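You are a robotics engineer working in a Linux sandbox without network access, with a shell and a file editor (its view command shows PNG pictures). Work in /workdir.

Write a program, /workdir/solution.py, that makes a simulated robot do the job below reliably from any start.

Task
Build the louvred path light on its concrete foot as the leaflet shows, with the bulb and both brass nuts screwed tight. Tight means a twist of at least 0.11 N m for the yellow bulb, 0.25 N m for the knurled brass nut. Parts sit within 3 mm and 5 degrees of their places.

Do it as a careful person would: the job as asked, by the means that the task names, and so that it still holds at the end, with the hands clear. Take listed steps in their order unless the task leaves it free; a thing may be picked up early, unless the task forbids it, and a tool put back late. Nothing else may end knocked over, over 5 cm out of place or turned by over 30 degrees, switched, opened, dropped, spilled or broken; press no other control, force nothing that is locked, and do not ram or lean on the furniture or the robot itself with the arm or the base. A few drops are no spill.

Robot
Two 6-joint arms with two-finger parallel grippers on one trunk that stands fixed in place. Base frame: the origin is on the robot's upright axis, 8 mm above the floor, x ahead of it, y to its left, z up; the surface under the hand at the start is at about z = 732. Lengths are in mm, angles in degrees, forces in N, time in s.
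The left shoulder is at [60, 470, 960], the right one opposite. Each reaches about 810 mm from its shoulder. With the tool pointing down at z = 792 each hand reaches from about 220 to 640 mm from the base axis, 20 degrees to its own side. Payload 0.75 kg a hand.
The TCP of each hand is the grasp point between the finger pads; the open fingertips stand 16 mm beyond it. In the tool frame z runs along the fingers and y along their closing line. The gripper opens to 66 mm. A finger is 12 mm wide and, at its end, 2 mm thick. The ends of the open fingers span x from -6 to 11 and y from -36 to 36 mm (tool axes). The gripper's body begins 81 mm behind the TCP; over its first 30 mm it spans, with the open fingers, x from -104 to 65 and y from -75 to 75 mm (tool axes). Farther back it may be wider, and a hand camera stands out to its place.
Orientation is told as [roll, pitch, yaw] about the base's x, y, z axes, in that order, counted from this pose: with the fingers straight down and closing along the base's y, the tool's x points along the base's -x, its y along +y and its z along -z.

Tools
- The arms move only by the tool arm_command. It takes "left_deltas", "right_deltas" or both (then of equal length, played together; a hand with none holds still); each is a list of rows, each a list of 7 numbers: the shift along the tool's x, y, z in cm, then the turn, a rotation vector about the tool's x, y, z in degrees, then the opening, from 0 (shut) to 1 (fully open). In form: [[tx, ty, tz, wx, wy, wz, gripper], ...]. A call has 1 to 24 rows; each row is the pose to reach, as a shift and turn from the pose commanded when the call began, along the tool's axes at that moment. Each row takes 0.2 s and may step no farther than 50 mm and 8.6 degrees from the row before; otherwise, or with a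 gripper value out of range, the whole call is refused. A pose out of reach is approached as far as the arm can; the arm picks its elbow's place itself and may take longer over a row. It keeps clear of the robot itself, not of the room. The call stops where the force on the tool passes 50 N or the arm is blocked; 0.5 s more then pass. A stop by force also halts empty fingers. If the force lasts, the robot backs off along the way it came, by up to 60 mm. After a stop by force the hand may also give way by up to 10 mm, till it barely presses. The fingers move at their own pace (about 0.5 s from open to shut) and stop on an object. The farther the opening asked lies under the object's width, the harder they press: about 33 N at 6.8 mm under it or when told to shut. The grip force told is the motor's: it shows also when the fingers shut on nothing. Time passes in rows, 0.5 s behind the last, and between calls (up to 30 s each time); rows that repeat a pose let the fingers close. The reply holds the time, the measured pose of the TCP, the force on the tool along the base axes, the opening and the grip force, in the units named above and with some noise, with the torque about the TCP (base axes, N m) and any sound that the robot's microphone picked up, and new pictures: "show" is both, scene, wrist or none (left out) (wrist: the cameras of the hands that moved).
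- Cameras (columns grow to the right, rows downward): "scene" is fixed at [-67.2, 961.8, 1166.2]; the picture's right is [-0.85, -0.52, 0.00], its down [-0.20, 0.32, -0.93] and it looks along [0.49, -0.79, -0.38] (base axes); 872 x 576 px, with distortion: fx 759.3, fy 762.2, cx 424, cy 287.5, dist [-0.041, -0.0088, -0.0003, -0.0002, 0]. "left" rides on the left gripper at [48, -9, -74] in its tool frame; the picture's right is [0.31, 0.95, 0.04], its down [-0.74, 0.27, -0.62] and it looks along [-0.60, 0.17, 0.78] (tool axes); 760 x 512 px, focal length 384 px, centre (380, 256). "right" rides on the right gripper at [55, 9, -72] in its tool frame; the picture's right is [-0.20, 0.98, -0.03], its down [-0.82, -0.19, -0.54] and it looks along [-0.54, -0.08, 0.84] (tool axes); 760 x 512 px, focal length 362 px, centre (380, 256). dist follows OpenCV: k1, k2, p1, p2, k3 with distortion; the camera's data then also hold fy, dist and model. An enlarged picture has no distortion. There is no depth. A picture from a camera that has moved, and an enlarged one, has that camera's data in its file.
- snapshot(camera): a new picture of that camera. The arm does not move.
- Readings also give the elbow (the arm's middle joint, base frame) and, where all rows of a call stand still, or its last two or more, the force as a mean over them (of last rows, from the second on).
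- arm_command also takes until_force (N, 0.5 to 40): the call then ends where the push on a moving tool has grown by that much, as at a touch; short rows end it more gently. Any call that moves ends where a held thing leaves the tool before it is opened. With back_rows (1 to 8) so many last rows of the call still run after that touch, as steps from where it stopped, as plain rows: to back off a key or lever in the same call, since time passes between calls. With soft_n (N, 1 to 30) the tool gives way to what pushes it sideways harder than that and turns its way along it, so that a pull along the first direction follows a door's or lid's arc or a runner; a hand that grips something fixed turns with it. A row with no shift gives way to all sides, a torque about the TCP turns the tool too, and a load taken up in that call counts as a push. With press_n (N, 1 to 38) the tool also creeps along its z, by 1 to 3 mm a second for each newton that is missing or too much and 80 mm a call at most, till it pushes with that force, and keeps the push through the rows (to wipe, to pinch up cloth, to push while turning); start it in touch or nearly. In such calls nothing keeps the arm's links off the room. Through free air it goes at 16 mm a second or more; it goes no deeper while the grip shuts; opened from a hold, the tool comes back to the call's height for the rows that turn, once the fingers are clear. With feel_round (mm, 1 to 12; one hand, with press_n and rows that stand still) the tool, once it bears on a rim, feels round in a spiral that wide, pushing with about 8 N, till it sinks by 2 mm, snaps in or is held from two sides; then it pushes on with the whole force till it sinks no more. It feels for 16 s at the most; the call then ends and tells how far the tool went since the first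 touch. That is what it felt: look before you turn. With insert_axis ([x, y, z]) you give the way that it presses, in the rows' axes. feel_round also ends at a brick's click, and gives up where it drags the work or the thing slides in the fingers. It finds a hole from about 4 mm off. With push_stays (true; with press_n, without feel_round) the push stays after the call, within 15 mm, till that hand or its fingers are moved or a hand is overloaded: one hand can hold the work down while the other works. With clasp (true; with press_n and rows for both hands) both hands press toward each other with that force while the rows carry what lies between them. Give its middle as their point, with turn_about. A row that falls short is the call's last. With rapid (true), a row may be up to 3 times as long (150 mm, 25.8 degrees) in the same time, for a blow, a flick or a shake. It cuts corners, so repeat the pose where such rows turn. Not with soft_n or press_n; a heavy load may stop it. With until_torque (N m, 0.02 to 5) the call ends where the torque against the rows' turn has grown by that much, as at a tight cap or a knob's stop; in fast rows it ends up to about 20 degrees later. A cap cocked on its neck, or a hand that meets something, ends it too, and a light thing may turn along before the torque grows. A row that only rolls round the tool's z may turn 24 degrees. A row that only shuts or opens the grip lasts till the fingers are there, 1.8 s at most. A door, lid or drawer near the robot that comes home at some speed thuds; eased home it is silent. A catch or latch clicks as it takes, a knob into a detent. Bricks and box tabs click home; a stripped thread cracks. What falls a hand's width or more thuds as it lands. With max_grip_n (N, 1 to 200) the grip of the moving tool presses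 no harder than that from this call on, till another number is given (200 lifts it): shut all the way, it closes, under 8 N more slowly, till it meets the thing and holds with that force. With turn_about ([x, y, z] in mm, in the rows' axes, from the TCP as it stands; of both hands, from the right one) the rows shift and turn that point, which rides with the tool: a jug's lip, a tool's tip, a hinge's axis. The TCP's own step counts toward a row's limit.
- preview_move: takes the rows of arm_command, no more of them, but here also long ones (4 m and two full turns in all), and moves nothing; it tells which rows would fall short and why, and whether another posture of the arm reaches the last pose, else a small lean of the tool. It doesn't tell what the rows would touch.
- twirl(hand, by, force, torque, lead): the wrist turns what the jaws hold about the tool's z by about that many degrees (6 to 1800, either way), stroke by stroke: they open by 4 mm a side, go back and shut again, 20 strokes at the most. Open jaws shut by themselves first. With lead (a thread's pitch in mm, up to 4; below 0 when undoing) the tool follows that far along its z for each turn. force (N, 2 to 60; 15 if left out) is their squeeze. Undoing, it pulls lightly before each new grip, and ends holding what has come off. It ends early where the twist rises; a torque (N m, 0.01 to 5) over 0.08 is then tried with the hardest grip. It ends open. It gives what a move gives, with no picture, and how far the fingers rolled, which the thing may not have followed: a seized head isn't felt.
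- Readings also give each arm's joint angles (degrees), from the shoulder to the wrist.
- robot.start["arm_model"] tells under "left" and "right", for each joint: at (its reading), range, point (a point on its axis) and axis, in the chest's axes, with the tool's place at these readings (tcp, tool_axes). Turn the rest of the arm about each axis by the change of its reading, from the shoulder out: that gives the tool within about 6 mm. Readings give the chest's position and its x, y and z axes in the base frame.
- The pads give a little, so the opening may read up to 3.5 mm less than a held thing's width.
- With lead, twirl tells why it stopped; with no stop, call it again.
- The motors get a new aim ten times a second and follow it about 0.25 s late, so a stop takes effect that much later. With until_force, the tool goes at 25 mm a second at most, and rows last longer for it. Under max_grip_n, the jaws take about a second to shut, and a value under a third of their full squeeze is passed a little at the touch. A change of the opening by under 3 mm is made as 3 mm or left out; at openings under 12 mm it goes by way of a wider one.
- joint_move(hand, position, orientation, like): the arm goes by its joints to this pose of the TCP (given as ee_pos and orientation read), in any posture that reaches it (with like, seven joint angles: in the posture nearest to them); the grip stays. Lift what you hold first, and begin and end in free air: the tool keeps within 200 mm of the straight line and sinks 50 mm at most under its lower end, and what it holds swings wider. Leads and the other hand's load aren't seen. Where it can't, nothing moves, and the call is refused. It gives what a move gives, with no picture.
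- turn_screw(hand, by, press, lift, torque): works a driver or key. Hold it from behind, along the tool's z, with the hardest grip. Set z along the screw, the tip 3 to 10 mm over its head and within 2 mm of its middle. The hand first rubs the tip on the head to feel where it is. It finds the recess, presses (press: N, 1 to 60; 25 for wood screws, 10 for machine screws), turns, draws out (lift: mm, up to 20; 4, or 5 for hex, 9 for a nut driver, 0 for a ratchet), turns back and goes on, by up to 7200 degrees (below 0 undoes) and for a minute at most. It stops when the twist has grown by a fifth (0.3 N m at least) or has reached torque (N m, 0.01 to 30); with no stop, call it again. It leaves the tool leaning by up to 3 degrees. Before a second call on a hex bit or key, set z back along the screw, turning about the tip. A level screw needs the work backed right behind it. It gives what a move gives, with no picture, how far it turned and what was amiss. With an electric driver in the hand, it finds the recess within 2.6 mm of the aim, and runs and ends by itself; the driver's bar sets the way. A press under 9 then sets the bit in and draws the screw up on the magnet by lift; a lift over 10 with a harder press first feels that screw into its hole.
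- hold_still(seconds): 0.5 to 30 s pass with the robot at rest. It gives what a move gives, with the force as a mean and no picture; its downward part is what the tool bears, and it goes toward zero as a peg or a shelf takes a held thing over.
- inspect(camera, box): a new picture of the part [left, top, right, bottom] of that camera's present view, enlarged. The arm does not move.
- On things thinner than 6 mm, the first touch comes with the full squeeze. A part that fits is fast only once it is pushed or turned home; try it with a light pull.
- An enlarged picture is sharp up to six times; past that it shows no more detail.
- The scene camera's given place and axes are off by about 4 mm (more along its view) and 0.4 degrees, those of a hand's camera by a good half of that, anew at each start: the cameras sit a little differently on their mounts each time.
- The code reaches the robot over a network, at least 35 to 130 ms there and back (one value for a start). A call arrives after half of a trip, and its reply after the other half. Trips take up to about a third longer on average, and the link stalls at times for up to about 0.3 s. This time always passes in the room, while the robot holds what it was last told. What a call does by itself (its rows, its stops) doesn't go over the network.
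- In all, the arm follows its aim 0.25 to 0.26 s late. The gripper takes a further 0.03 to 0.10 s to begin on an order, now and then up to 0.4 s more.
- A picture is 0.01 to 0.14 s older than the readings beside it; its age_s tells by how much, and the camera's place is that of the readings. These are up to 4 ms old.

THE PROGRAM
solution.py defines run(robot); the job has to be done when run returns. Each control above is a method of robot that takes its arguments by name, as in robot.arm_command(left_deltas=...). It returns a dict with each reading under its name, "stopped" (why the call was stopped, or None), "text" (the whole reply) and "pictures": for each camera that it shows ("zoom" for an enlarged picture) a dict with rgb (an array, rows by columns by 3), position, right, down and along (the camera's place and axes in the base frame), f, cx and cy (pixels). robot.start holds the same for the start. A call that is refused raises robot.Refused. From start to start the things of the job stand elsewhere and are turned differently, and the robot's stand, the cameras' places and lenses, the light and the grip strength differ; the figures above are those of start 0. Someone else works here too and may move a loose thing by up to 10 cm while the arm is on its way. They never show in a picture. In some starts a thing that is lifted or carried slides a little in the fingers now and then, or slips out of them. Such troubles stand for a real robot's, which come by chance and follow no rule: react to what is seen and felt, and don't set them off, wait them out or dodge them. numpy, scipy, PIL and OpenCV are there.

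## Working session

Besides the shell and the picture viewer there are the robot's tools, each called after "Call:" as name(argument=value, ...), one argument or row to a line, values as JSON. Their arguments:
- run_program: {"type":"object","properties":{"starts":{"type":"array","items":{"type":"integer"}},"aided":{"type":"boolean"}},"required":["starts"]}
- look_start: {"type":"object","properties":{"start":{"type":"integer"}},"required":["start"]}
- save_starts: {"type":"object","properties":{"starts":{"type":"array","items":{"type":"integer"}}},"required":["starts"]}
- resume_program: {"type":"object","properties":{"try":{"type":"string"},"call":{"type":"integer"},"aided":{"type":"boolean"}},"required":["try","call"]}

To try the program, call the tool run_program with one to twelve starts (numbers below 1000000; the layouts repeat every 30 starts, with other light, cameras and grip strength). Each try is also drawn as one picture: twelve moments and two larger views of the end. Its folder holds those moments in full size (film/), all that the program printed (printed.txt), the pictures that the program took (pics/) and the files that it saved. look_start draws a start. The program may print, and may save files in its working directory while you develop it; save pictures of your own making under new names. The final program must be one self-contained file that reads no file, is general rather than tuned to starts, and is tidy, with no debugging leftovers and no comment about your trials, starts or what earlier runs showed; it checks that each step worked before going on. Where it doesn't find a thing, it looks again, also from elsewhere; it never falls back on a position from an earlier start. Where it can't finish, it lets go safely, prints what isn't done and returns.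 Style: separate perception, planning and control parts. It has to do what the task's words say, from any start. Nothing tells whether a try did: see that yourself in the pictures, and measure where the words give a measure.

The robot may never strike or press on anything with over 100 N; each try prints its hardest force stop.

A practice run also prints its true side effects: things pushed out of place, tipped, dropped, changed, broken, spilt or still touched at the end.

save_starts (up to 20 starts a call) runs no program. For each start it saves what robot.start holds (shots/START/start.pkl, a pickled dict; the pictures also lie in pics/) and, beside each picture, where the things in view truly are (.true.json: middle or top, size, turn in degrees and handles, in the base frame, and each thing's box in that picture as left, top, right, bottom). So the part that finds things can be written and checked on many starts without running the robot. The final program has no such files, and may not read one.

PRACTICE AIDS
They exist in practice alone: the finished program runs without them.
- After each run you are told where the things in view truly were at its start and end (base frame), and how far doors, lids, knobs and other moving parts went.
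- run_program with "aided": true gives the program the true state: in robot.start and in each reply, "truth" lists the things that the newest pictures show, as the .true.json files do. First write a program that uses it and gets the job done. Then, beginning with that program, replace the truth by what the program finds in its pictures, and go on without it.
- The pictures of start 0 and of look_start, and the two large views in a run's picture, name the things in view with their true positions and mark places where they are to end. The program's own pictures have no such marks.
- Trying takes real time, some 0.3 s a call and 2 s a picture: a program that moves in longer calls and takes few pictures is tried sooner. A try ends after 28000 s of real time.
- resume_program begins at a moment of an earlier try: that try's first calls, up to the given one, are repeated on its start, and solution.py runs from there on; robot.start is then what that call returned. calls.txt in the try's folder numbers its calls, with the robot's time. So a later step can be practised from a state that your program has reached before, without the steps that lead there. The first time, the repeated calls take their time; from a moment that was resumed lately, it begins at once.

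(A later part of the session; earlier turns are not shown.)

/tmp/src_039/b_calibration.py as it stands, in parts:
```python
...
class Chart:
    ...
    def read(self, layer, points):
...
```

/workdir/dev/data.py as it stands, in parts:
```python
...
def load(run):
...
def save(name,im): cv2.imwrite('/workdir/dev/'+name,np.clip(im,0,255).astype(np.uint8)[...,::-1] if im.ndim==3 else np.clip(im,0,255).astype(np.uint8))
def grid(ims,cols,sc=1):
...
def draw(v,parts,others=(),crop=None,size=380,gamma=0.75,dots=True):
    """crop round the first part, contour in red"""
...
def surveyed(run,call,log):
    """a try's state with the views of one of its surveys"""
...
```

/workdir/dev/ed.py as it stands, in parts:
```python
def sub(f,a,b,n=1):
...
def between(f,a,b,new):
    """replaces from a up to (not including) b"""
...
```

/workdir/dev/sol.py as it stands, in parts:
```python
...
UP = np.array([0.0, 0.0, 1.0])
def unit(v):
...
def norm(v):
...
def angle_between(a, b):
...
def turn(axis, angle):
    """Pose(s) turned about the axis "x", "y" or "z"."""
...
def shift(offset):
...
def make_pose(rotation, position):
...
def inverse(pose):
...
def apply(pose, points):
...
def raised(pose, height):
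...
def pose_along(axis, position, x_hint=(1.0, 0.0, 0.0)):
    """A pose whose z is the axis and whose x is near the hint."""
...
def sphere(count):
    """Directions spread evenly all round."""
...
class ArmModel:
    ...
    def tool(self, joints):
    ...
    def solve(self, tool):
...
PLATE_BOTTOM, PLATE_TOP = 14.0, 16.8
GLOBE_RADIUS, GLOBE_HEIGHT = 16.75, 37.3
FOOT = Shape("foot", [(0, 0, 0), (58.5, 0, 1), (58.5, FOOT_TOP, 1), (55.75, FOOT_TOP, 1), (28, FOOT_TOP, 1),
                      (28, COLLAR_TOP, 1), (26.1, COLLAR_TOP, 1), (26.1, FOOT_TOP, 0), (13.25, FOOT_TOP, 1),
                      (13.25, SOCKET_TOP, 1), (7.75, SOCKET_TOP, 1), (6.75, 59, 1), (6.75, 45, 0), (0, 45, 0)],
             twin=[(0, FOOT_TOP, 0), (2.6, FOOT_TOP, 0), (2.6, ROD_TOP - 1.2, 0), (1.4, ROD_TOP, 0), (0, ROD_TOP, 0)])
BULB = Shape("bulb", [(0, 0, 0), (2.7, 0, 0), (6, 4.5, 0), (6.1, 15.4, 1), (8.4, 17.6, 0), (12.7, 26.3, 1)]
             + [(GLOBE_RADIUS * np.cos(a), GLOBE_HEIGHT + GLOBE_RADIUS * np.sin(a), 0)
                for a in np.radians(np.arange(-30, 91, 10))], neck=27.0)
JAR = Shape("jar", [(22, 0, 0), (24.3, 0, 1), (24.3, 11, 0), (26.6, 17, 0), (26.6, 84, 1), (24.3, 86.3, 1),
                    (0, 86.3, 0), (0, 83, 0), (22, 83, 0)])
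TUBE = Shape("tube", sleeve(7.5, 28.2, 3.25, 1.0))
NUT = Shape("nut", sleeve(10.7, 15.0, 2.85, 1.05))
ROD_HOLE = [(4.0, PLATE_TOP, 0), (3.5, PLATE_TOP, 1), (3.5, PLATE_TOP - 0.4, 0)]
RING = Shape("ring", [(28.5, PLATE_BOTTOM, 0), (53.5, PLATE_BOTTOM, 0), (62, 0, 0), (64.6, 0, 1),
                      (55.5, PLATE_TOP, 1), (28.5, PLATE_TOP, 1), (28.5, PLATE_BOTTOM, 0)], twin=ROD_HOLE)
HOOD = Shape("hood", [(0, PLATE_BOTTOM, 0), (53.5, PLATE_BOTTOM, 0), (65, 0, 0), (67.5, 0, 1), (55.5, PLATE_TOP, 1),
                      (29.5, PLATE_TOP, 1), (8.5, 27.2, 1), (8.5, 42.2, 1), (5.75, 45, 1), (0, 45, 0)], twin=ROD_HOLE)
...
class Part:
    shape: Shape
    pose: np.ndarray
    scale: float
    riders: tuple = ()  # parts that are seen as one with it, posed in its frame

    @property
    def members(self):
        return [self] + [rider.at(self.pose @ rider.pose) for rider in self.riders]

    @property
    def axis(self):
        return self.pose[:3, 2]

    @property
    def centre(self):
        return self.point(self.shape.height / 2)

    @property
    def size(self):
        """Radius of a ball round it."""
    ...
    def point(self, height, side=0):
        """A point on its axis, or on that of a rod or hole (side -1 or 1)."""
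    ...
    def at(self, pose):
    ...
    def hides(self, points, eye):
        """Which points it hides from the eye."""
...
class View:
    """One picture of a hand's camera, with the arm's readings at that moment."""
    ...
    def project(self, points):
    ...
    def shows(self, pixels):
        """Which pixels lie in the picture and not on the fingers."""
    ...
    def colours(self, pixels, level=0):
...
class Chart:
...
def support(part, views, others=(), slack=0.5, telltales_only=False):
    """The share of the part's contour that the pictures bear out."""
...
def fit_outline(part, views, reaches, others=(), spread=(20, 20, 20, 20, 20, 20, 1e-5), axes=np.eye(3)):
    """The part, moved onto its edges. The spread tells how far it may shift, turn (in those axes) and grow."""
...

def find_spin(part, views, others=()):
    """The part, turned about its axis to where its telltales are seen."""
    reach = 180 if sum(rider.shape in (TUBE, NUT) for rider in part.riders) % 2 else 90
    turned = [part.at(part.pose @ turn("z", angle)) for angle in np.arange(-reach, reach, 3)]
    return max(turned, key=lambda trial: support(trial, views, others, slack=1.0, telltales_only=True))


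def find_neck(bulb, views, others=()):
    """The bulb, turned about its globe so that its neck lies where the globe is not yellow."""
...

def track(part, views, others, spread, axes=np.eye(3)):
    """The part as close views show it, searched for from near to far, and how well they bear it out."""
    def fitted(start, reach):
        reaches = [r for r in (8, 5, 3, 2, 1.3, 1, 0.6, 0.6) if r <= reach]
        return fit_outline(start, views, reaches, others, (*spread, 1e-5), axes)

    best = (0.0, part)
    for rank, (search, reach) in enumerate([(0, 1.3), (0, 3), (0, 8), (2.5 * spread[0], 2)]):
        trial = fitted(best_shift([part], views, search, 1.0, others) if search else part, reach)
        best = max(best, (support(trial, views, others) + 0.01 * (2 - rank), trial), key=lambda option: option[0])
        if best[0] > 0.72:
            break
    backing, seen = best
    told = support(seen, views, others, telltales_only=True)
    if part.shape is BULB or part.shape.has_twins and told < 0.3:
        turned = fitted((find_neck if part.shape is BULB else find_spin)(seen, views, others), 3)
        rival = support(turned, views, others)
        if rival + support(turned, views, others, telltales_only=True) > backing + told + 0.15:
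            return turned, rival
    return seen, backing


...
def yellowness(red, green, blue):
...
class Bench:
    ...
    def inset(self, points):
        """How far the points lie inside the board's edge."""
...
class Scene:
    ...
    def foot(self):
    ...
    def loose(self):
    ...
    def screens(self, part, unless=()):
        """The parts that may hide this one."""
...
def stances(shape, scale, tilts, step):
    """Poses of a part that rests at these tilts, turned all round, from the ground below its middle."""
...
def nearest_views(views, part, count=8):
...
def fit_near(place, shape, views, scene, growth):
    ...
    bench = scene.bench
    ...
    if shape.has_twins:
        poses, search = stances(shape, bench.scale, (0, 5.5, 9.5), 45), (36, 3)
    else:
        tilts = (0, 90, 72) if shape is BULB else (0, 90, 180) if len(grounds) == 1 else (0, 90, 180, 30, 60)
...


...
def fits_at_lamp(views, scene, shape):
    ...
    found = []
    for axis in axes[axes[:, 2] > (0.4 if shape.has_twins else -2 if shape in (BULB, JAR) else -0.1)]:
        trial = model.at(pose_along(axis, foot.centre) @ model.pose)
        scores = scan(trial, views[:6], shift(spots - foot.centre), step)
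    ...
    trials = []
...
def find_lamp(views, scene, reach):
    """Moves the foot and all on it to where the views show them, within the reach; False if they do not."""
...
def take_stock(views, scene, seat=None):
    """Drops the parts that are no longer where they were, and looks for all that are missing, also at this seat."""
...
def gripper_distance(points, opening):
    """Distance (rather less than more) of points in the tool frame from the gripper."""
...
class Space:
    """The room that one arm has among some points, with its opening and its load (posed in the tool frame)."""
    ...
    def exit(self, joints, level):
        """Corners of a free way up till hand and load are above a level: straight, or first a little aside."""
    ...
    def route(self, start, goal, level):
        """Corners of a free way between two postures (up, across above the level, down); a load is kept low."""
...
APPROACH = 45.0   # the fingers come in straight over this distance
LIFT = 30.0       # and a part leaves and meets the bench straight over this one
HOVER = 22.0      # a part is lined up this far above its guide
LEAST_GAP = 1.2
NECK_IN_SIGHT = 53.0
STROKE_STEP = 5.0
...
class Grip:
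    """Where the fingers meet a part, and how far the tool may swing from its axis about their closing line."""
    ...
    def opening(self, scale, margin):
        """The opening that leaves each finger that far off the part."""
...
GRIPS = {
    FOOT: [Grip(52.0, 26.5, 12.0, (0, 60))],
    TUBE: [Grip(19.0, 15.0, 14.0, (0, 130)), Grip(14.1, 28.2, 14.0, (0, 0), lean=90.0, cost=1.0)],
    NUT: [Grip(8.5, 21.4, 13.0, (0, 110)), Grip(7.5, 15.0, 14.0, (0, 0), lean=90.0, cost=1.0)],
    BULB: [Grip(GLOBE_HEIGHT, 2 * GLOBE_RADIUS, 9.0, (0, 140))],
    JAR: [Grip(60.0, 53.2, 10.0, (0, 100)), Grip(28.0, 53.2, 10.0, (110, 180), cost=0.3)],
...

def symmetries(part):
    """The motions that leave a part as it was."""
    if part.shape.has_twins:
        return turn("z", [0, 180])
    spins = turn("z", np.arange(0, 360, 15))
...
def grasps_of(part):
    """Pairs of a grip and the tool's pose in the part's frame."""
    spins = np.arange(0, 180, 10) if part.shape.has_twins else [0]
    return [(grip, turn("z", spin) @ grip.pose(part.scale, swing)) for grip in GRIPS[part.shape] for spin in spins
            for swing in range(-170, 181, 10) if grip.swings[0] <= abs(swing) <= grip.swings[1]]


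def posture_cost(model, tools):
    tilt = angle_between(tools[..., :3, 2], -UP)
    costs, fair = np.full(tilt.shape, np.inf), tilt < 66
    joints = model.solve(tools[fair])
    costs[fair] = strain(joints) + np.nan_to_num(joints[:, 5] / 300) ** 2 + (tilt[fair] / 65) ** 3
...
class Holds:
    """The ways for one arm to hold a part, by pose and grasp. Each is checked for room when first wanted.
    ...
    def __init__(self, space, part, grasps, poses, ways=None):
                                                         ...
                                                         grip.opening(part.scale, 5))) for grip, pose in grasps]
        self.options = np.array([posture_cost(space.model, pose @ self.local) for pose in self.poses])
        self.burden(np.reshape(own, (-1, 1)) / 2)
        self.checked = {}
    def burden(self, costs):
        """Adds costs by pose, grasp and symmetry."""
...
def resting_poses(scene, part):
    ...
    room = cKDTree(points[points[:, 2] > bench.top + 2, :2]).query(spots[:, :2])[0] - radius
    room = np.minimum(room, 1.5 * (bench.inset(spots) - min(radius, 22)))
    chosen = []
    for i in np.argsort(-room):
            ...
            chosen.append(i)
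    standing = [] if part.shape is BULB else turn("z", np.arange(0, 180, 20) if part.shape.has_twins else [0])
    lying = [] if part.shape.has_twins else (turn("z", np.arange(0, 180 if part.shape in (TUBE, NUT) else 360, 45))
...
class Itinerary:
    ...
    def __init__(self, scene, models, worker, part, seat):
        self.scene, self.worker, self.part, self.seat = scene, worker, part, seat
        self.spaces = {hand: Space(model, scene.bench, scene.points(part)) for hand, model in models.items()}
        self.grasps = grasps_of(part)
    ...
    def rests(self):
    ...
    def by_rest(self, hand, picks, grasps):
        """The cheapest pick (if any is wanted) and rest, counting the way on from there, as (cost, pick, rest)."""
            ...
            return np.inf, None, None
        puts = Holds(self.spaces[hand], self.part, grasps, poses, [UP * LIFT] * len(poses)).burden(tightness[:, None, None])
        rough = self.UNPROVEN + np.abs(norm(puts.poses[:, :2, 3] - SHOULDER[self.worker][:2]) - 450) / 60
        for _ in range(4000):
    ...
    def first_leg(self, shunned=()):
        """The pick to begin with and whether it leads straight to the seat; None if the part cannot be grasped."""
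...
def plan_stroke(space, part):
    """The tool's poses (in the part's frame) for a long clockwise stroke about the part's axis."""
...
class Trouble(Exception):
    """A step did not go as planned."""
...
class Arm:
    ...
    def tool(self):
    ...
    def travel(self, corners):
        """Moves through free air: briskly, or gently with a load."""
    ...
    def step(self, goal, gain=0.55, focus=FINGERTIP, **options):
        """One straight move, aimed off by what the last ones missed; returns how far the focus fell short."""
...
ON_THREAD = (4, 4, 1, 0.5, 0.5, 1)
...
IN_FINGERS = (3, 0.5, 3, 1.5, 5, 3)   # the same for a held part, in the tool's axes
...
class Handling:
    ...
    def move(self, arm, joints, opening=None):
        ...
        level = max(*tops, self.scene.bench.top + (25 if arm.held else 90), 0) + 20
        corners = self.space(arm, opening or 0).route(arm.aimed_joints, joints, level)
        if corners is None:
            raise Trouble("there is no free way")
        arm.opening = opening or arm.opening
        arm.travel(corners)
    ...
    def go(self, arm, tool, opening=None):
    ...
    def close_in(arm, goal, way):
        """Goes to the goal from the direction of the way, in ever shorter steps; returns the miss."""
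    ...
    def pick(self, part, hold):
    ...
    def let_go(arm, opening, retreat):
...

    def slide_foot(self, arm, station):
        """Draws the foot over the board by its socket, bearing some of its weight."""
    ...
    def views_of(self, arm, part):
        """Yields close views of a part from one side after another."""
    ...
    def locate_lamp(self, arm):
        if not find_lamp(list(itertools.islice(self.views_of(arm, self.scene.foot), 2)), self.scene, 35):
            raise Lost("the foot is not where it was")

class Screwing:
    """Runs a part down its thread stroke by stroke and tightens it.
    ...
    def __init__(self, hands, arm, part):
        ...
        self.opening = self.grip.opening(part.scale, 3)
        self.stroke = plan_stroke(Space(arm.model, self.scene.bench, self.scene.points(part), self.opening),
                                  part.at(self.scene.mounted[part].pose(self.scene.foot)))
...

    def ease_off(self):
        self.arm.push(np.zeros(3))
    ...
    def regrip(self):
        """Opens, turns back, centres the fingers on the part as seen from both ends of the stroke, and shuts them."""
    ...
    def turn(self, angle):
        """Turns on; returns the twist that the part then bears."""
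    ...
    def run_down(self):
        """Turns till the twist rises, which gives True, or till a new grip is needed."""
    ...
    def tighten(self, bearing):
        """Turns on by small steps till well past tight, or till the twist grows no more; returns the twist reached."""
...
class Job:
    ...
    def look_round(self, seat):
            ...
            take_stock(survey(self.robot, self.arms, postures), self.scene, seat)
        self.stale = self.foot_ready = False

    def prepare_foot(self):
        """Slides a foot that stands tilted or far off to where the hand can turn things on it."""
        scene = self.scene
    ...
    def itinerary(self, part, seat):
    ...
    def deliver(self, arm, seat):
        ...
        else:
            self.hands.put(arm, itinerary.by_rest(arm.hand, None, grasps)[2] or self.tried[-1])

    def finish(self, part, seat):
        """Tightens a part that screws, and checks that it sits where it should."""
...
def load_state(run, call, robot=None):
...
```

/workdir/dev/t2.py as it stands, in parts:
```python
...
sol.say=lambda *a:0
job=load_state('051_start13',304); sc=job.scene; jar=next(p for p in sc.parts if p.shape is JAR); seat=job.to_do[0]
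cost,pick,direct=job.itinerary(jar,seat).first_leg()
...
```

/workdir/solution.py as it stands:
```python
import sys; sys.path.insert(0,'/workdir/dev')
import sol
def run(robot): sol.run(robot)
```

```bash
cd /workdir/dev && cat >> data.py <<'E'
def zoomview(run,call,job,hand='left',width=66):
    import re
    d=glob.glob(f'/workdir/runs/{run}*')[0]
    fs=sorted(glob.glob(d+'/pics/*zoom.png'),key=lambda f:int(re.findall(r'(\d+)_zoom',f)[0]))
    f=dict(zip([int(l.split()[0]) for l in open(d+'/calls.txt') if 'inspect' in l],fs))[call]
    j=json.load(open(f[:-3]+'json')); j['rgb']=cv2.imread(f)[...,::-1]
    return View(j,job.models[hand],width)
E
cat > t1.py <<'E'
from data import *
ims=[];out=[]
for run in ['051_start15','051_start13','051_start12','051_start14','051_start17','051_start19','051_start2','042_start10','042_start11','042_start3','042_start4','042_start6','042_start2']:
    job=load_state(run,18); hand='left'
    for l in open(f'/workdir/runs/{run}/log.txt'):
        w=l.split()
        if len(w)>2 and w[1]=='take': hand=w[-2]
        if len(w)>2 and w[1:3]==['load','bulb']:
            v=zoomview(run,int(w[0]),job,hand,33.3); s=job.scene.bench.scale
            g=apply(v.tool,[2.5,0,9])
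            b=Part(BULB,pose_along(unit(v.eye-g),g)@shift(-UP*s*GLOBE_HEIGHT),s)
            b=fit_outline(b,[v],(5,3,2,1,1),(),(3,.5,3,.01,.01,.01,1e-5),v.tool[:3,:3]); g=b.point(GLOBE_HEIGHT)
            t=time.time()
            tr=[b.at(pose_along(a,g)@shift(-UP*s*GLOBE_HEIGHT)) for a in sphere(600)]
            c=find_neck(b,[v])
            tr=[x for x in tr if x.axis@c.axis>.6]
            e=max(tr,key=lambda x:support(x,[v],slack=1.,telltales_only=True))
            e=fit_outline(e,[v],(2,1.3,1,.6),(),(*IN_FINGERS,1e-5),v.tool[:3,:3])
            print(run,w[0],hand,w[-2],angle_between(c.axis,e.axis).round(),round(support(e,[v]),2),round(support(e,[v],telltales_only=True),2),angle_between(e.axis,UP).round(),len(tr),round(time.time()-t,2))
            im=draw(v,[e],size=200); cv2.putText(im,str(len(ims)),(3,15),0,.5,(0,255,255),2); ims.append(im); out.append((run,int(w[0]),hand,e.pose))
pickle.dump(out,open('bulbs.pkl','wb'))
save('m.png',grid(ims,9))
E
python3 t1.py | cat -n
```

```text
     1	051_start15 30 left 0.81 1.0 0.8 0.75 91.0 120 0.56
     2	051_start15 33 left 0.76 5.0 0.73 0.74 91.0 122 0.34
     3	051_start13 85 left 0.82 2.0 0.8 0.79 90.0 119 0.25
     4	051_start13 88 left 0.75 1.0 0.73 0.66 1.0 120 0.32
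     5	051_start13 91 left 0.79 0.0 0.77 0.7 0.0 120 0.43
     6	051_start12 121 left 0.80 5.0 0.77 0.75 92.0 122 0.27
     7	051_start12 124 left 0.70 12.0 0.55 0.46 101.0 117 0.24
     8	051_start12 127 left 0.74 0.0 0.71 0.66 0.0 120 0.25
     9	051_start14 60 left 0.74 2.0 0.73 0.68 91.0 119 0.28
    10	051_start14 63 left 0.65 2.0 0.64 0.59 89.0 121 0.29
    11	051_start14 85 left 0.75 37.0 0.66 0.48 48.0 119 0.25
    12	051_start14 88 left 0.68 47.0 0.57 0.44 17.0 117 0.28
    13	051_start14 91 left 0.71 15.0 0.56 0.42 114.0 120 0.2
    14	051_start17 57 left 0.50 42.0 0.78 0.63 1.0 120 0.18
    15	051_start17 59 left 0.55 36.0 0.71 0.55 95.0 118 0.18
    16	051_start17 62 left 0.55 42.0 0.73 0.61 103.0 118 0.18
    17	051_start17 110 left 0.85 3.0 0.83 0.77 74.0 117 0.22
    18	051_start17 113 left 0.74 40.0 0.7 0.55 98.0 119 0.19
    19	051_start17 116 left 0.80 5.0 0.78 0.7 3.0 121 0.23
    20	051_start19 99 left 0.78 3.0 0.73 0.7 91.0 121 0.24
    21	051_start19 102 left 0.74 5.0 0.72 0.66 89.0 120 0.22
    22	051_start19 125 left 0.82 52.0 0.69 0.59 66.0 120 0.28
    23	051_start19 128 left 0.82 4.0 0.64 0.51 124.0 118 0.25
    24	051_start19 131 left 0.82 31.0 0.71 0.51 93.0 120 0.35
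    25	051_start2 30 left 0.78 29.0 0.75 0.67 90.0 121 0.29
    26	051_start2 32 left 0.75 30.0 0.73 0.64 90.0 119 0.21
    27	051_start2 94 left 0.78 2.0 0.76 0.71 71.0 122 0.29
    28	051_start2 97 left 0.82 4.0 0.81 0.79 4.0 120 0.33
    29	051_start2 100 left 0.80 0.0 0.79 0.75 0.0 120 0.23
    30	042_start10 34 left 0.77 3.0 0.75 0.73 91.0 119 0.22
    31	042_start10 37 left 0.69 33.0 0.41 0.34 111.0 118 0.19
    32	042_start10 40 left 0.72 48.0 0.41 0.38 140.0 123 0.2
    33	042_start11 55 left 0.74 40.0 0.66 0.44 51.0 120 0.26
    34	042_start11 58 left 0.81 22.0 0.71 0.59 89.0 123 0.28
    35	042_start11 80 left 0.82 5.0 0.79 0.79 91.0 119 0.26
    36	042_start11 83 left 0.70 44.0 0.46 0.41 121.0 122 0.19
    37	042_start11 86 left 0.69 28.0 0.46 0.38 101.0 117 0.19
    38	042_start3 75 left 0.74 2.0 0.71 0.66 92.0 118 0.21
    39	042_start3 77 left 0.70 3.0 0.68 0.63 90.0 121 0.24
    40	042_start3 100 left 0.74 5.0 0.73 0.69 72.0 122 0.22
    41	042_start3 103 left 0.76 4.0 0.74 0.74 1.0 121 0.21
    42	042_start3 106 left 0.78 11.0 0.75 0.69 1.0 118 0.2
    43	042_start4 34 left 0.82 3.0 0.8 0.77 79.0 119 0.2
    44	042_start4 37 left 0.66 38.0 0.48 0.44 102.0 122 0.19
    45	042_start4 40 left 0.72 36.0 0.46 0.37 109.0 122 0.19
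    46	042_start6 34 left 0.79 52.0 0.76 0.55 67.0 120 0.19
    47	042_start6 37 left 0.72 36.0 0.67 0.52 73.0 117 0.19
    48	042_start6 40 left 0.69 45.0 0.54 0.39 116.0 122 0.22
    49	042_start2 30 left 0.77 29.0 0.76 0.68 90.0 121 0.2
    50	042_start2 32 left 0.75 28.0 0.73 0.65 90.0 121 0.21
    51	042_start2 92 left 0.56 38.0 0.79 0.67 72.0 119 0.21
    52	042_start2 95 left 0.66 26.0 0.79 0.59 49.0 119 0.18
    53	042_start2 122 left 0.84 2.0 0.82 0.79 71.0 119 0.23
    54	042_start2 125 left 0.83 0.0 0.81 0.8 0.0 120 0.23
    55	042_start2 128 left 0.79 0.0 0.78 0.75 0.0 120 0.22
```

View /workdir/dev/m.png

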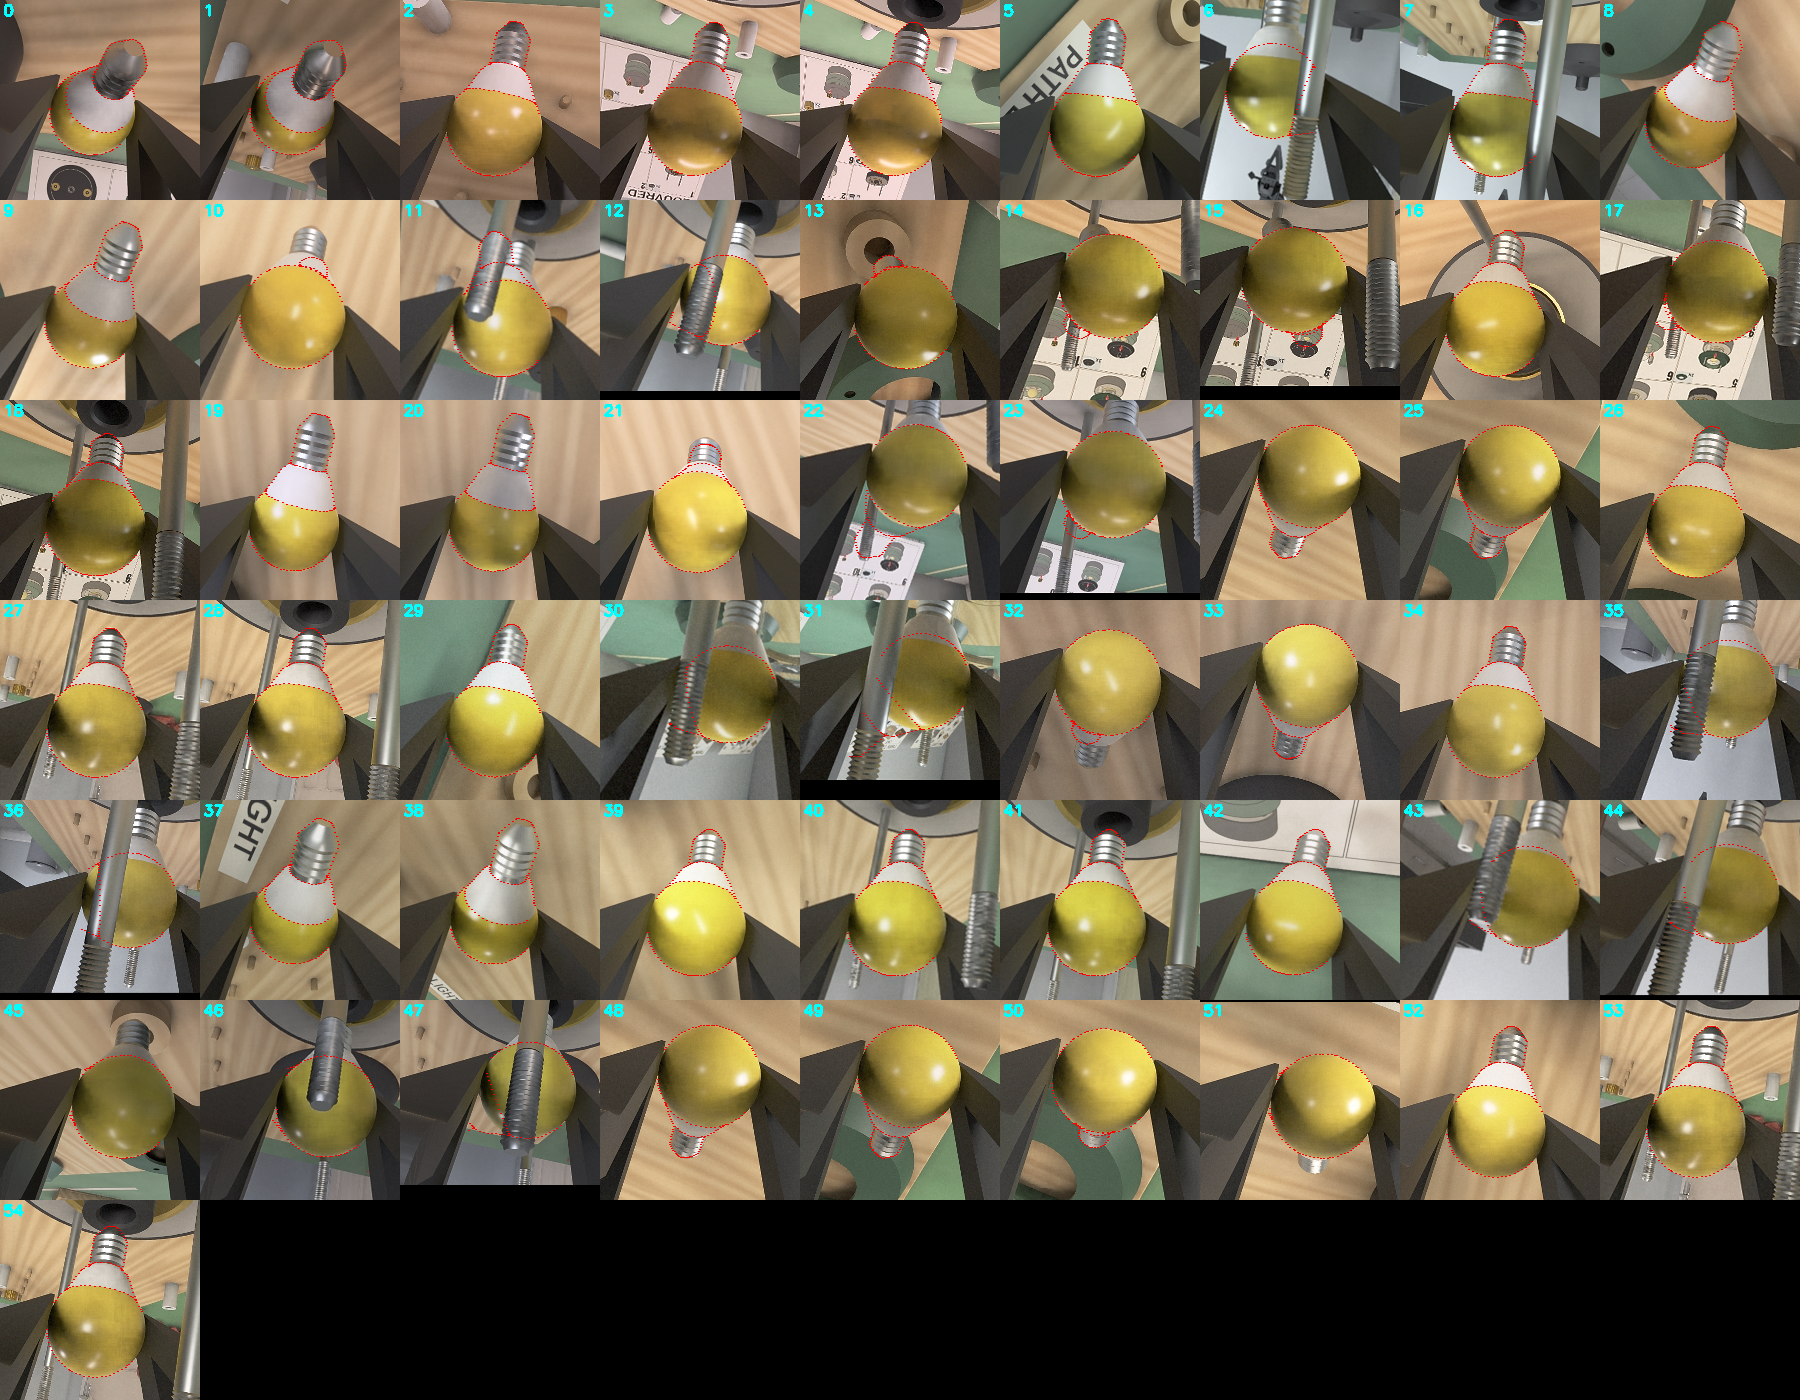

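```bash
cd /workdir/dev && cat > e1.py <<'E'
from ed import *
between('c','def find_spin(','def track(','''def swivelled(bulb, axis):
    """The bulb, turned about its globe."""
    return bulb.at(pose_along(axis, bulb.point(GLOBE_HEIGHT), bulb.pose[:3, 0]) @ shift(-UP * bulb.scale * GLOBE_HEIGHT))


def find_neck(bulb, views, others=()):
    """The bulb with its neck where the globe is not yellow."""
    globe, around = bulb.point(GLOBE_HEIGHT), sphere(1200)
    points, bare = globe + bulb.scale * GLOBE_RADIUS * around, np.zeros(len(around))
    for view in views:
        pixels = view.project(points)
        shown = (around @ unit(view.eye - globe) > 0.4) & view.shows(pixels)
        for other in others:
            shown &= ~other.hides(points, view.eye)
        bare += shown * np.where(yellowness(*np.log(view.colours(pixels) + 8).T) > 0.25, -1, 1)
    return swivelled(bulb, around[((around @ around.T < -0.65) @ bare + 2 * around @ bulb.axis).argmax()])


def find_spin(part, views, others=()):
    """The part, turned to where its telltales are seen."""
    if part.shape is BULB:
        axes, hints = sphere(600), np.array([part.axis, find_neck(part, views, others).axis])
        turned = [swivelled(part, axis) for axis in axes[(axes @ hints.T).max(1) > 0.8]]
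    else:
        reach = 180 if sum(rider.shape in (TUBE, NUT) for rider in part.riders) % 2 else 90
        turned = [part.at(part.pose @ turn("z", angle)) for angle in np.arange(-reach, reach, 3)]
    return max(turned, key=lambda trial: support(trial, views, others, slack=1.0, telltales_only=True))


''')
sub('c','''    if part.shape is BULB or part.shape.has_twins and told < 0.3:
        turned = fitted((find_neck if part.shape is BULB else find_spin)(seen, views, others), 3)
        rival = support(turned, views, others)
        if rival + support(turned, views, others, telltales_only=True) > backing + told + 0.15:
''','''    if told < (0.6 if part.shape is BULB else 0.3 * part.shape.has_twins):
        turned = fitted(find_spin(seen, views, others), 3)
        rival = support(turned, views, others)
        if rival > backing + max(told + 0.15 - support(turned, views, others, telltales_only=True), -0.03):
''')
E
python3 e1.py; cat ed.py; cd ..; dev/use; cd dev; cat > t1.py <<'E'
from data import *
out=pickle.load(open('bulbs.pkl','rb')); rng=np.random.default_rng(0); jobs={}
for i in [0,2,3,5,7,8,13,16,18,19,24,26,27,29,33,34,39,40,42,48,52]:
    run,call,hand,pose=out[i]; job=jobs.setdefault(run,load_state(run,18)); v=zoomview(run,call,job,hand,33.3)
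    b=Part(BULB,pose,job.scene.bench.scale); res=[]
    for a in (0,10,20,20,30,30,60):
        ax=unit(b.axis+np.tan(np.radians(a))*unit(np.cross(b.axis,rng.normal(size=3))))
        s,k=track(swivelled(b,ax),[v],[],IN_FINGERS,v.tool[:3,:3]); res.append('%.0f/%.2f'%(angle_between(s.axis,b.axis),k))
    print(i,*res)
job=load_state('051_start19',140); b=[p for p in job.scene.parts if p.shape is BULB][0]
s,k=track(b.at(raised(b.pose,-2)),[zoomview('051_start19',c,job,width=40) for c in (205,207)],job.scene.screens(b),ON_THREAD); print(s.centre-b.centre,k)
E
python3 t1.py
```

```text
def sub(f,a,b,n=1):
    import glob
    f=glob.glob(f'/workdir/src/{f}*')[0] if '/' not in f else f
    s=open(f).read(); assert a in s,(f,a); open(f,'w').write(s.replace(a,b,n))
def between(f,a,b,new):
    """replaces from a up to (not including) b"""
    import glob
    f=glob.glob(f'/workdir/src/{f}*')[0] if '/' not in f else f
    s=open(f).read(); i=s.index(a); j=s.index(b,i+1) if b else len(s); open(f,'w').write(s[:i]+new+s[j:])
0 0/0.82 1/0.72 0/0.80 0/0.80 0/0.79 0/0.80 0/0.80
2 0/0.82 0/0.79 1/0.78 0/0.79 0/0.79 0/0.80 0/0.78
3 0/0.75 1/0.73 0/0.72 0/0.73 0/0.73 0/0.73 0/0.72
5 1/0.80 1/0.79 21/0.61 1/0.78 1/0.78 22/0.62 1/0.77
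7 0/0.72 1/0.69 0/0.71 20/0.49 0/0.70 0/0.70 0/0.71
8 0/0.76 2/0.73 1/0.73 0/0.72 0/0.73 3/0.71 0/0.72
13 0/0.80 10/0.78 17/0.69 17/0.69 0/0.78 17/0.69 42/0.60
16 0/0.85 0/0.82 0/0.82 0/0.82 0/0.82 0/0.83 61/0.45
18 0/0.80 0/0.78 0/0.79 0/0.79 0/0.78 0/0.79 84/0.72
19 0/0.77 1/0.75 0/0.74 0/0.75 0/0.75 2/0.76 0/0.74
24 0/0.77 0/0.75 0/0.74 0/0.75 0/0.75 0/0.75 0/0.75
26 0/0.79 3/0.61 0/0.74 0/0.74 0/0.74 0/0.73 0/0.74
27 0/0.83 0/0.81 0/0.81 0/0.81 0/0.81 0/0.81 0/0.80
29 0/0.77 0/0.75 0/0.74 0/0.75 0/0.75 0/0.75 0/0.75
33 1/0.81 0/0.72 0/0.72 19/0.71 0/0.73 0/0.73 1/0.68
34 0/0.82 0/0.79 0/0.79 0/0.79 0/0.79 0/0.79 0/0.79
39 0/0.75 1/0.69 0/0.73 0/0.73 0/0.73 0/0.73 0/0.73
40 0/0.76 0/0.74 0/0.74 0/0.75 0/0.74 0/0.74 0/0.74
42 0/0.83 0/0.81 0/0.79 0/0.80 0/0.77 0/0.78 3/0.61
48 0/0.78 1/0.72 0/0.76 0/0.75 0/0.75 0/0.75 0/0.76
52 0/0.84 2/0.74 0/0.83 1/0.81 0/0.82 0/0.82 0/0.82
[-0.62  0.96 -2.31] 0.8388015990535912
```

```bash
cd /workdir/dev && cat > e1.py <<'E'
from ed import *
sub('a_s','''    @property
    def size(self):
''','''    @property
    def overturned(self):
        return self.shape.has_twins and self.axis[2] < 0

    @property
    def size(self):
''')
sub('f','''def symmetries(part):
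    """The motions that leave a part as it was."""
    if part.shape.has_twins:
''','''SKIRT_GRIPS = {RING: Grip(5.0, 2.3, 13.0, (120, 180), offset=60.4, lean=30.0),
               HOOD: Grip(5.0, 2.3, 13.0, (120, 180), offset=62.4, lean=37.0)}


def symmetries(part):
    """The motions that leave a part as it was, or as good for turning it over."""
    if part.shape.has_twins and not part.overturned:
''')
sub('f','''}


SKIRT_GRIPS''','''}
SKIRT_GRIPS''')
sub('f','''    spins = np.arange(0, 180, 10) if part.shape.has_twins else [0]
    return [(grip, turn("z", spin) @ grip.pose(part.scale, swing)) for grip in GRIPS[part.shape] for spin in spins
''','''    grips, spins = GRIPS[part.shape], np.arange(0, 180, 10) if part.shape.has_twins else [0]
    if part.overturned:
        grips, spins = [SKIRT_GRIPS[part.shape]], [0]
    return [(grip, turn("z", spin) @ grip.pose(part.scale, swing)) for grip in grips for spin in spins
''')
sub('f','''    room = np.minimum(room, 1.5 * (bench.inset(spots) - min(radius, 22)))
''','''    room = np.minimum(room, 1.5 * (bench.inset(spots) - min(radius, 22))) + 25 * part.overturned
''')
sub('f','''    standing = [] if part.shape is BULB''','''    if part.overturned:
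        leaning = shift([-radius, 0, 0]) @ turn("y", -TOPPLING) @ shift([radius, 0, 0])
        return ([shift(spots[i]) @ pose for i in chosen for pose in turn("z", np.arange(0, 360, 20)) @ leaning],
                np.repeat(60 / room[chosen], 18))
    standing = [] if part.shape is BULB''')
sub('f','''LEAST_GAP = 1.2
''','''TOPPLING = 64.0   # let go on its rim at this tilt, a louvre or the hood falls right side up
LEAST_GAP = 1.2
''')
sub('f','''        puts = Holds(self.spaces[hand], self.part, grasps, poses, [UP * LIFT] * len(poses)).burden(tightness[:, None, None])
''','''        ways = None if self.part.overturned else [UP * LIFT] * len(poses)
        puts = Holds(self.spaces[hand], self.part, grasps, poses, ways).burden(tightness[:, None, None])
''')
sub('f','''        self.scene, self.worker, self.part, self.seat = scene, worker, part, seat
''','''        self.scene, self.worker, self.part, self.seat = scene, worker, part, None if part.overturned else seat
''')
sub('f','''def posture_cost(model, tools):
    tilt = angle_between(tools[..., :3, 2], -UP)
    costs, fair = np.full(tilt.shape, np.inf), tilt < 66
''','''def posture_cost(model, tools, most_tilt=66):
    tilt = angle_between(tools[..., :3, 2], -UP)
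    costs, fair = np.full(tilt.shape, np.inf), tilt < most_tilt
''')
sub('f','''        self.options = np.array([posture_cost(space.model, pose @ self.local) for pose in self.poses])
''','''        self.options = np.array([posture_cost(space.model, pose @ self.local, 90 if part.overturned else 66)
                                 for pose in self.poses])
''')
sub('d','''        poses, search = stances(shape, bench.scale, (0, 5.5, 9.5), 45), (36, 3)
''','''        poses, search = stances(shape, bench.scale, (0, 5.5, 9.5) + ODD_TILTS[shape] * bool(scene.mounted), 45), (36, 3)
''')
sub('d','''KIT = {''','''ODD_TILTS = {FOOT: (), RING: (20, 160, 172, 180), HOOD: (20, 142, 150, 158)}  # how they may lie after a fall
KIT = {''')
sub('d','''    for axis in axes[axes[:, 2] > (0.4 if shape.has_twins else -2 if shape in (BULB, JAR) else -0.1)]:
''','''    for axis in axes[np.abs(axes[:, 2]) > 0.4 if shape.has_twins else (axes[:, 2] > -0.1) | (shape in (BULB, JAR))]:
''')
sub('h','''    def slide_foot(self''','''    def topple(self, arm, hold):
        """Stands the held part aslant on its rim and draws the fingers out from under it."""
        self.go(arm, hold.before)
        self.close_in(arm, raised(hold.tool, 3), -hold.tool[:3, 2])
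        self.scene.parts.remove(arm.held)
        self.let_go(arm, hold.opening + 10, hold.before)

    def slide_foot(self''')
sub('i','''        else:
            self.hands.put(arm, itinerary.by_rest(arm.hand, None, grasps)[2] or self.tried[-1])
''','''        elif (rest := itinerary.by_rest(arm.hand, None, grasps)[2]) and part.overturned:
            self.stale = True
            self.hands.topple(arm, rest)
        else:
            self.hands.put(arm, rest or self.tried[-1])
''')
sub('h','''        if not find_lamp(list(itertools.islice(self.views_of(arm, self.scene.foot), 2)), self.scene, 35):
''','''        views = list(itertools.islice(self.views_of(arm, self.scene.foot), 2))
        if not any(find_lamp(views, self.scene, reach) for reach in (35, 70)):
''')
between('h','''        self.stroke = plan_stroke(Space(arm.model''','''    def ease_off(self''','''        self.stroke = self.start = self.width = None  # the tool's poses; the joints and opening when a stroke began

    def run(self):
        """Where the pads or the foot slip before the twist has a good reserve, it bears down harder or less hard."""
        best = least_bearing = 0.0
        for attempt, bearing in enumerate(self.BEARINGS):
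            bearing, before = max(bearing, least_bearing), self.scene.foot.pose
            self.approach()
            try:
                best = max(best, self.turn_home(bearing, snug=attempt > 0))
            finally:
                self.ease_off()
                self.hands.let_go(self.arm, self.opening, raised(self.arm.tool, LIFT))
                self.arm.sure = False  # over many calls the commanded pose drifts from its record
            self.hands.locate_lamp(self.arm)
            if best > self.thread.tight + max(0.08 - 0.01 * attempt, 0.02):
                return
            if angle_between(before[:3, 0], self.scene.foot.pose[:3, 0]) > 12:
                least_bearing = min(bearing + 8, max(self.BEARINGS))
        raise Trouble(f"the {self.part.shape.name} does not come tight")

    def pose(self, step):
        return make_pose(self.scene.foot.pose[:3, :3], self.part.pose[:3, 3]) @ self.stroke[step]

    @property
    def sweep(self):
        return STROKE_STEP * (len(self.stroke) - 1)

    def approach(self):
        """Plans the stroke and brings the open fingers round the part, as at a stroke's end."""
        arm, part, scene = self.arm, self.part, self.scene
        self.stroke = plan_stroke(Space(arm.model, scene.bench, scene.points(part), self.opening),
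                                  part.at(scene.mounted[part].pose(scene.foot)))
        if self.sweep < 20:
            raise Trouble(f"there is no room to turn the {part.shape.name}")
        self.start = arm.model.solve(self.pose(0))
        self.hands.go(arm, raised(self.pose(-1), APPROACH), self.opening)
        self.hands.close_in(arm, self.pose(-1), UP)

    def turn_home(self, bearing, snug):
        """Turns stroke by stroke till the part is snug, and tightens it; returns the twist reached."""
        for _ in range(int(500 * self.thread.turns / self.sweep) + 9):
            self.regrip()
            while snug or self.run_down():
                snug, reached = False, self.tighten(bearing)
                if reached > self.SNUG:
                    return reached
            self.ease_off()
        raise Trouble(f"the {self.part.shape.name} does not run down its thread")

''')
sub('i','''            self.foot_ready = False
            Screwing(self.hands, self.worker, part).run()
''','''            self.foot_ready = False
            Screwing(self.hands, self.worker, part).run()
            self.foot_ready = True
''')
sub('h','''        corners = self.space(arm, opening or 0).route(arm.aimed_joints, joints, level)
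        if corners is None:
            raise Trouble("there is no free way")
''','''        space = self.space(arm, opening or 0)
        corners = space.route(arm.aimed_joints, joints, level)
        if corners is None:  # what seems to hem the hand in may be a false sighting, or have moved
            space = replace(space, points=space.points[norm(space.points - arm.tool[:3, 3]) > 130])
            corners = space.exit(arm.aimed_joints, level)
            if corners:
                arm.travel(corners)
            raise Trouble("there is no free way")
''')
E
python3 e1.py; cd ..; dev/use; cd dev; cat > t1.py <<'E'
from data import *
job,views=surveyed('051_start2',558,597); sc=job.scene
open('log.txt','w')
t=time.time(); take_stock(views,sc,job.to_do[0]); print(time.time()-t); print(open('log.txt').read())
r=[p for p in sc.loose() if p.shape is RING][0]; print(r.centre,r.axis)
save('m.png',grid([draw(v,[r],size=300) for v in nearest_views(views,r,4)],4))
t=time.time(); it=job.itinerary(r,job.to_do[0]); c,pick,d=it.first_leg(); print(c,d,time.time()-t,len(it.rests[0]))
if pick:
    print(pick.hand,pick.cost,pick.opening,angle_between(pick.tool[:3,2],-UP),job.models[pick.hand].solve(pick.tool))
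    c,_,put=it.by_rest(pick.hand,None,[(pick.grip,inverse(r.pose)@pick.tool)]); print(c,put.pose[:3,3],put.cost,angle_between(put.tool[:3,2],-UP),job.models[pick.hand].solve(put.tool))
for g,p in it.grasps: print(angle_between(p[:3,2],UP).round(),[round(gripper_distance(apply(inverse(p),r.scale*RING.skin),g.opening(r.scale,m)),1) for m in (0,5)])
E
python3 t1.py
```

```text
20.326986074447632
0    still hood (-0.5 -0.3 0.1) 0.69
0    still ring (-0.8 0.0 -0.1) -0.01
0    still nut (0.0 0.2 0.1) 0.76
0    still nut (-0.5 -0.1 0.1) 0.71
0    still tube (-0.5 -0.2 -0.0) 0.82
0    still tube (-0.2 0.0 0.1) 0.71
0   foot (-0.2 -0.8 -0.6) (-0.1 0.2 0.3) 0.58 0.50 0.62 #1 #2
0    still ring (0.0 -0.0 -1.1) 0.11
0    still ring (0.2 -0.1 0.3) 0.06
0    still ring (0.2 0.4 -0.0) 0.09
0    still ring (0.1 0.0 -0.0) 0.12
0    still ring (0.1 -0.6 -0.2) 0.10
0    still ring (-0.1 0.3 -0.2) 0.09
0    still ring (0.1 -0.4 -0.1) 0.12
0    still ring (-0.0 0.2 -0.5) 0.15
0    still ring (-0.3 -0.5 -0.7) 0.09
0    still ring (-0.3 -0.1 0.2) 0.06
0    still ring (-0.4 0.0 -0.1) 0.03
0    still ring (-0.4 0.1 0.0) 0.02
0    still ring (-0.0 0.2 -0.2) 0.04
0    still ring (-0.2 -0.1 -0.4) 0.04
0 found ring[339. 329. 752.]-1.0:0.74 ring[ 589. -156.  746.]-1.0:0.37

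[339.47 329.04 751.98] [ 0.17 -0.02 -0.98]
5.549171796058364 False 0.3985931873321533 432
left 0.9931242694534859 13.317901649873049 52.93778285727264 [  -1.52   40.15  107.43   51.74   69.72 -123.17]
4.556047526604877 [403.53 336.75 808.75] 2.357532763337324 60.27803957871732 [-10.98  31.88 115.66  47.23  80.6   55.67]
31.0 [np.float64(-0.3), np.float64(4.0)]
36.0 [np.float64(-0.4), np.float64(4.0)]
41.0 [np.float64(-0.2), np.float64(4.0)]
48.0 [np.float64(-0.2), np.float64(3.4)]
56.0 [np.float64(-0.8), np.float64(2.4)]
64.0 [np.float64(-2.4), np.float64(-0.1)]
64.0 [np.float64(-1.3), np.float64(1.3)]
56.0 [np.float64(-0.6), np.float64(3.4)]
48.0 [np.float64(-0.3), np.float64(3.9)]
41.0 [np.float64(-0.2), np.float64(4.0)]
36.0 [np.float64(-0.4), np.float64(4.0)]
31.0 [np.float64(-0.3), np.float64(3.8)]
30.0 [np.float64(-0.3), np.float64(4.2)]
```

```bash
cd /workdir/dev && cat > e1.py <<'E'
from ed import *
between('h','''        if corners is None:  # what seems''','''        arm.opening = opening or''','''        if corners is None:
            if space.exit(arm.aimed_joints, level) is None:  # what hems the hand in may be a false sighting
                arm.step(arm.tool @ shift(-LIFT * UP), gain=0)
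            raise Trouble("there is no free way")
''')
E
python3 e1.py; cd ..; dev/use 051_start2 558,576; echo "sol.DBG.update(steps=1); sol.PATIENCE=3" >> solution.py; cat solution.py
```

```text
import sys; sys.path.insert(0,'/workdir/dev')
import sol
sol.RESUME=('051_start2',558,576)
def run(robot): sol.run(robot)
sol.DBG.update(steps=1); sol.PATIENCE=3
```

View /workdir/dev/m.png

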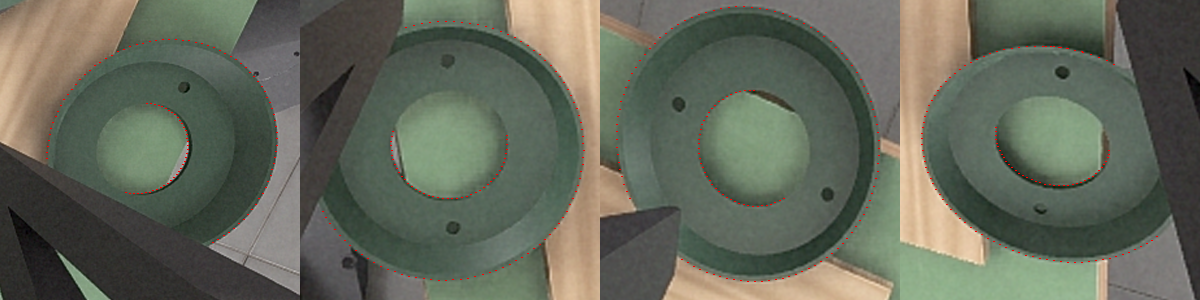

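```bash
cd /workdir/dev && cat > e1.py <<'E'
from ed import *
sub('a_s','[(28.5, PLATE_BOTTOM, 0), (53.5, PLATE_BOTTOM, 0),','[(28.5, PLATE_BOTTOM, 1), (53.5, PLATE_BOTTOM, 1),')
sub('a_s','[(0, PLATE_BOTTOM, 0), (53.5, PLATE_BOTTOM, 0),','[(0, PLATE_BOTTOM, 0), (53.5, PLATE_BOTTOM, 1),')
E
python3 e1.py; cd ..; dev/use 051_start2 558,576; echo "sol.DBG.update(steps=1); sol.PATIENCE=3" >> solution.py
```

```text
(no output)
```

Call:
resume_program(
  try="051_start2",
  call=576,
)

```text
start 2: the program ran to its end; ended at 824 s after 99 calls; force stops 0; side effects: none; picture: runs/052_start2/film.png
truly, at the start (base frame, mm): concrete lamp foot middle [502.0, 60.0, 820.0], turned -102.0 degrees; tinted lamp jar middle [640.0, 126.0, 794.0], turned -70.0 degrees; white spacer tube middle [402.0, -204.0, 765.0], turned -14.0 degrees; white spacer tube middle [351.0, -116.0, 765.0], turned -111.0 degrees; green louvre ring middle [435.0, 358.0, 759.0], turned 67.0 degrees; white spacer tube middle [626.0, 26.0, 765.0], turned 39.0 degrees; white spacer tube middle [427.0, -51.0, 765.0], turned 12.0 degrees; green louvre ring middle [645.0, 325.0, 759.0], turned -160.0 degrees; white spacer tube middle [366.0, -46.0, 765.0], turned 7.0 degrees; white spacer tube middle [522.0, -291.0, 746.0], turned 173.0 degrees; black lamp hood middle [595.0, -155.0, 773.0], turned -151.0 degrees; yellow bulb middle [486.0, 189.0, 768.0], turned 12.0 degrees; knurled brass nut middle [347.0, 59.0, 747.0], turned 18.0 degrees; knurled brass nut middle [429.0, -184.0, 758.0], turned 158.0 degrees; path light board middle [509.0, 75.0, 751.0], turned -96.0 degrees
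truly, at the end (base frame, mm): concrete lamp foot middle [491.0, 223.0, 820.0], turned -107.0 degrees; tinted lamp jar middle [491.0, 223.0, 832.0], turned -128.0 degrees; white spacer tube middle [401.0, -205.0, 765.0], turned -14.0 degrees; white spacer tube middle [504.0, 264.0, 834.0], turned -138.0 degrees; green louvre ring middle [491.0, 222.0, 811.0], turned 73.0 degrees; white spacer tube middle [479.0, 182.0, 803.0], turned 115.0 degrees; green louvre ring middle [492.0, 223.0, 843.0], turned 73.0 degrees; white spacer tube middle [478.0, 181.0, 834.0], turned 116.0 degrees; white spacer tube middle [522.0, -291.0, 746.0], turned 173.0 degrees; black lamp hood middle [594.0, -156.0, 773.0], turned -151.0 degrees; knurled brass nut middle [347.0, 59.0, 747.0], turned 18.0 degrees; knurled brass nut middle [428.0, -185.0, 758.0], turned 158.0 degrees; black lamp holder middle [711.0, 593.0, 768.0], turned -64.0 degrees
The path light is built; the bulb and both nuts are tight.
```

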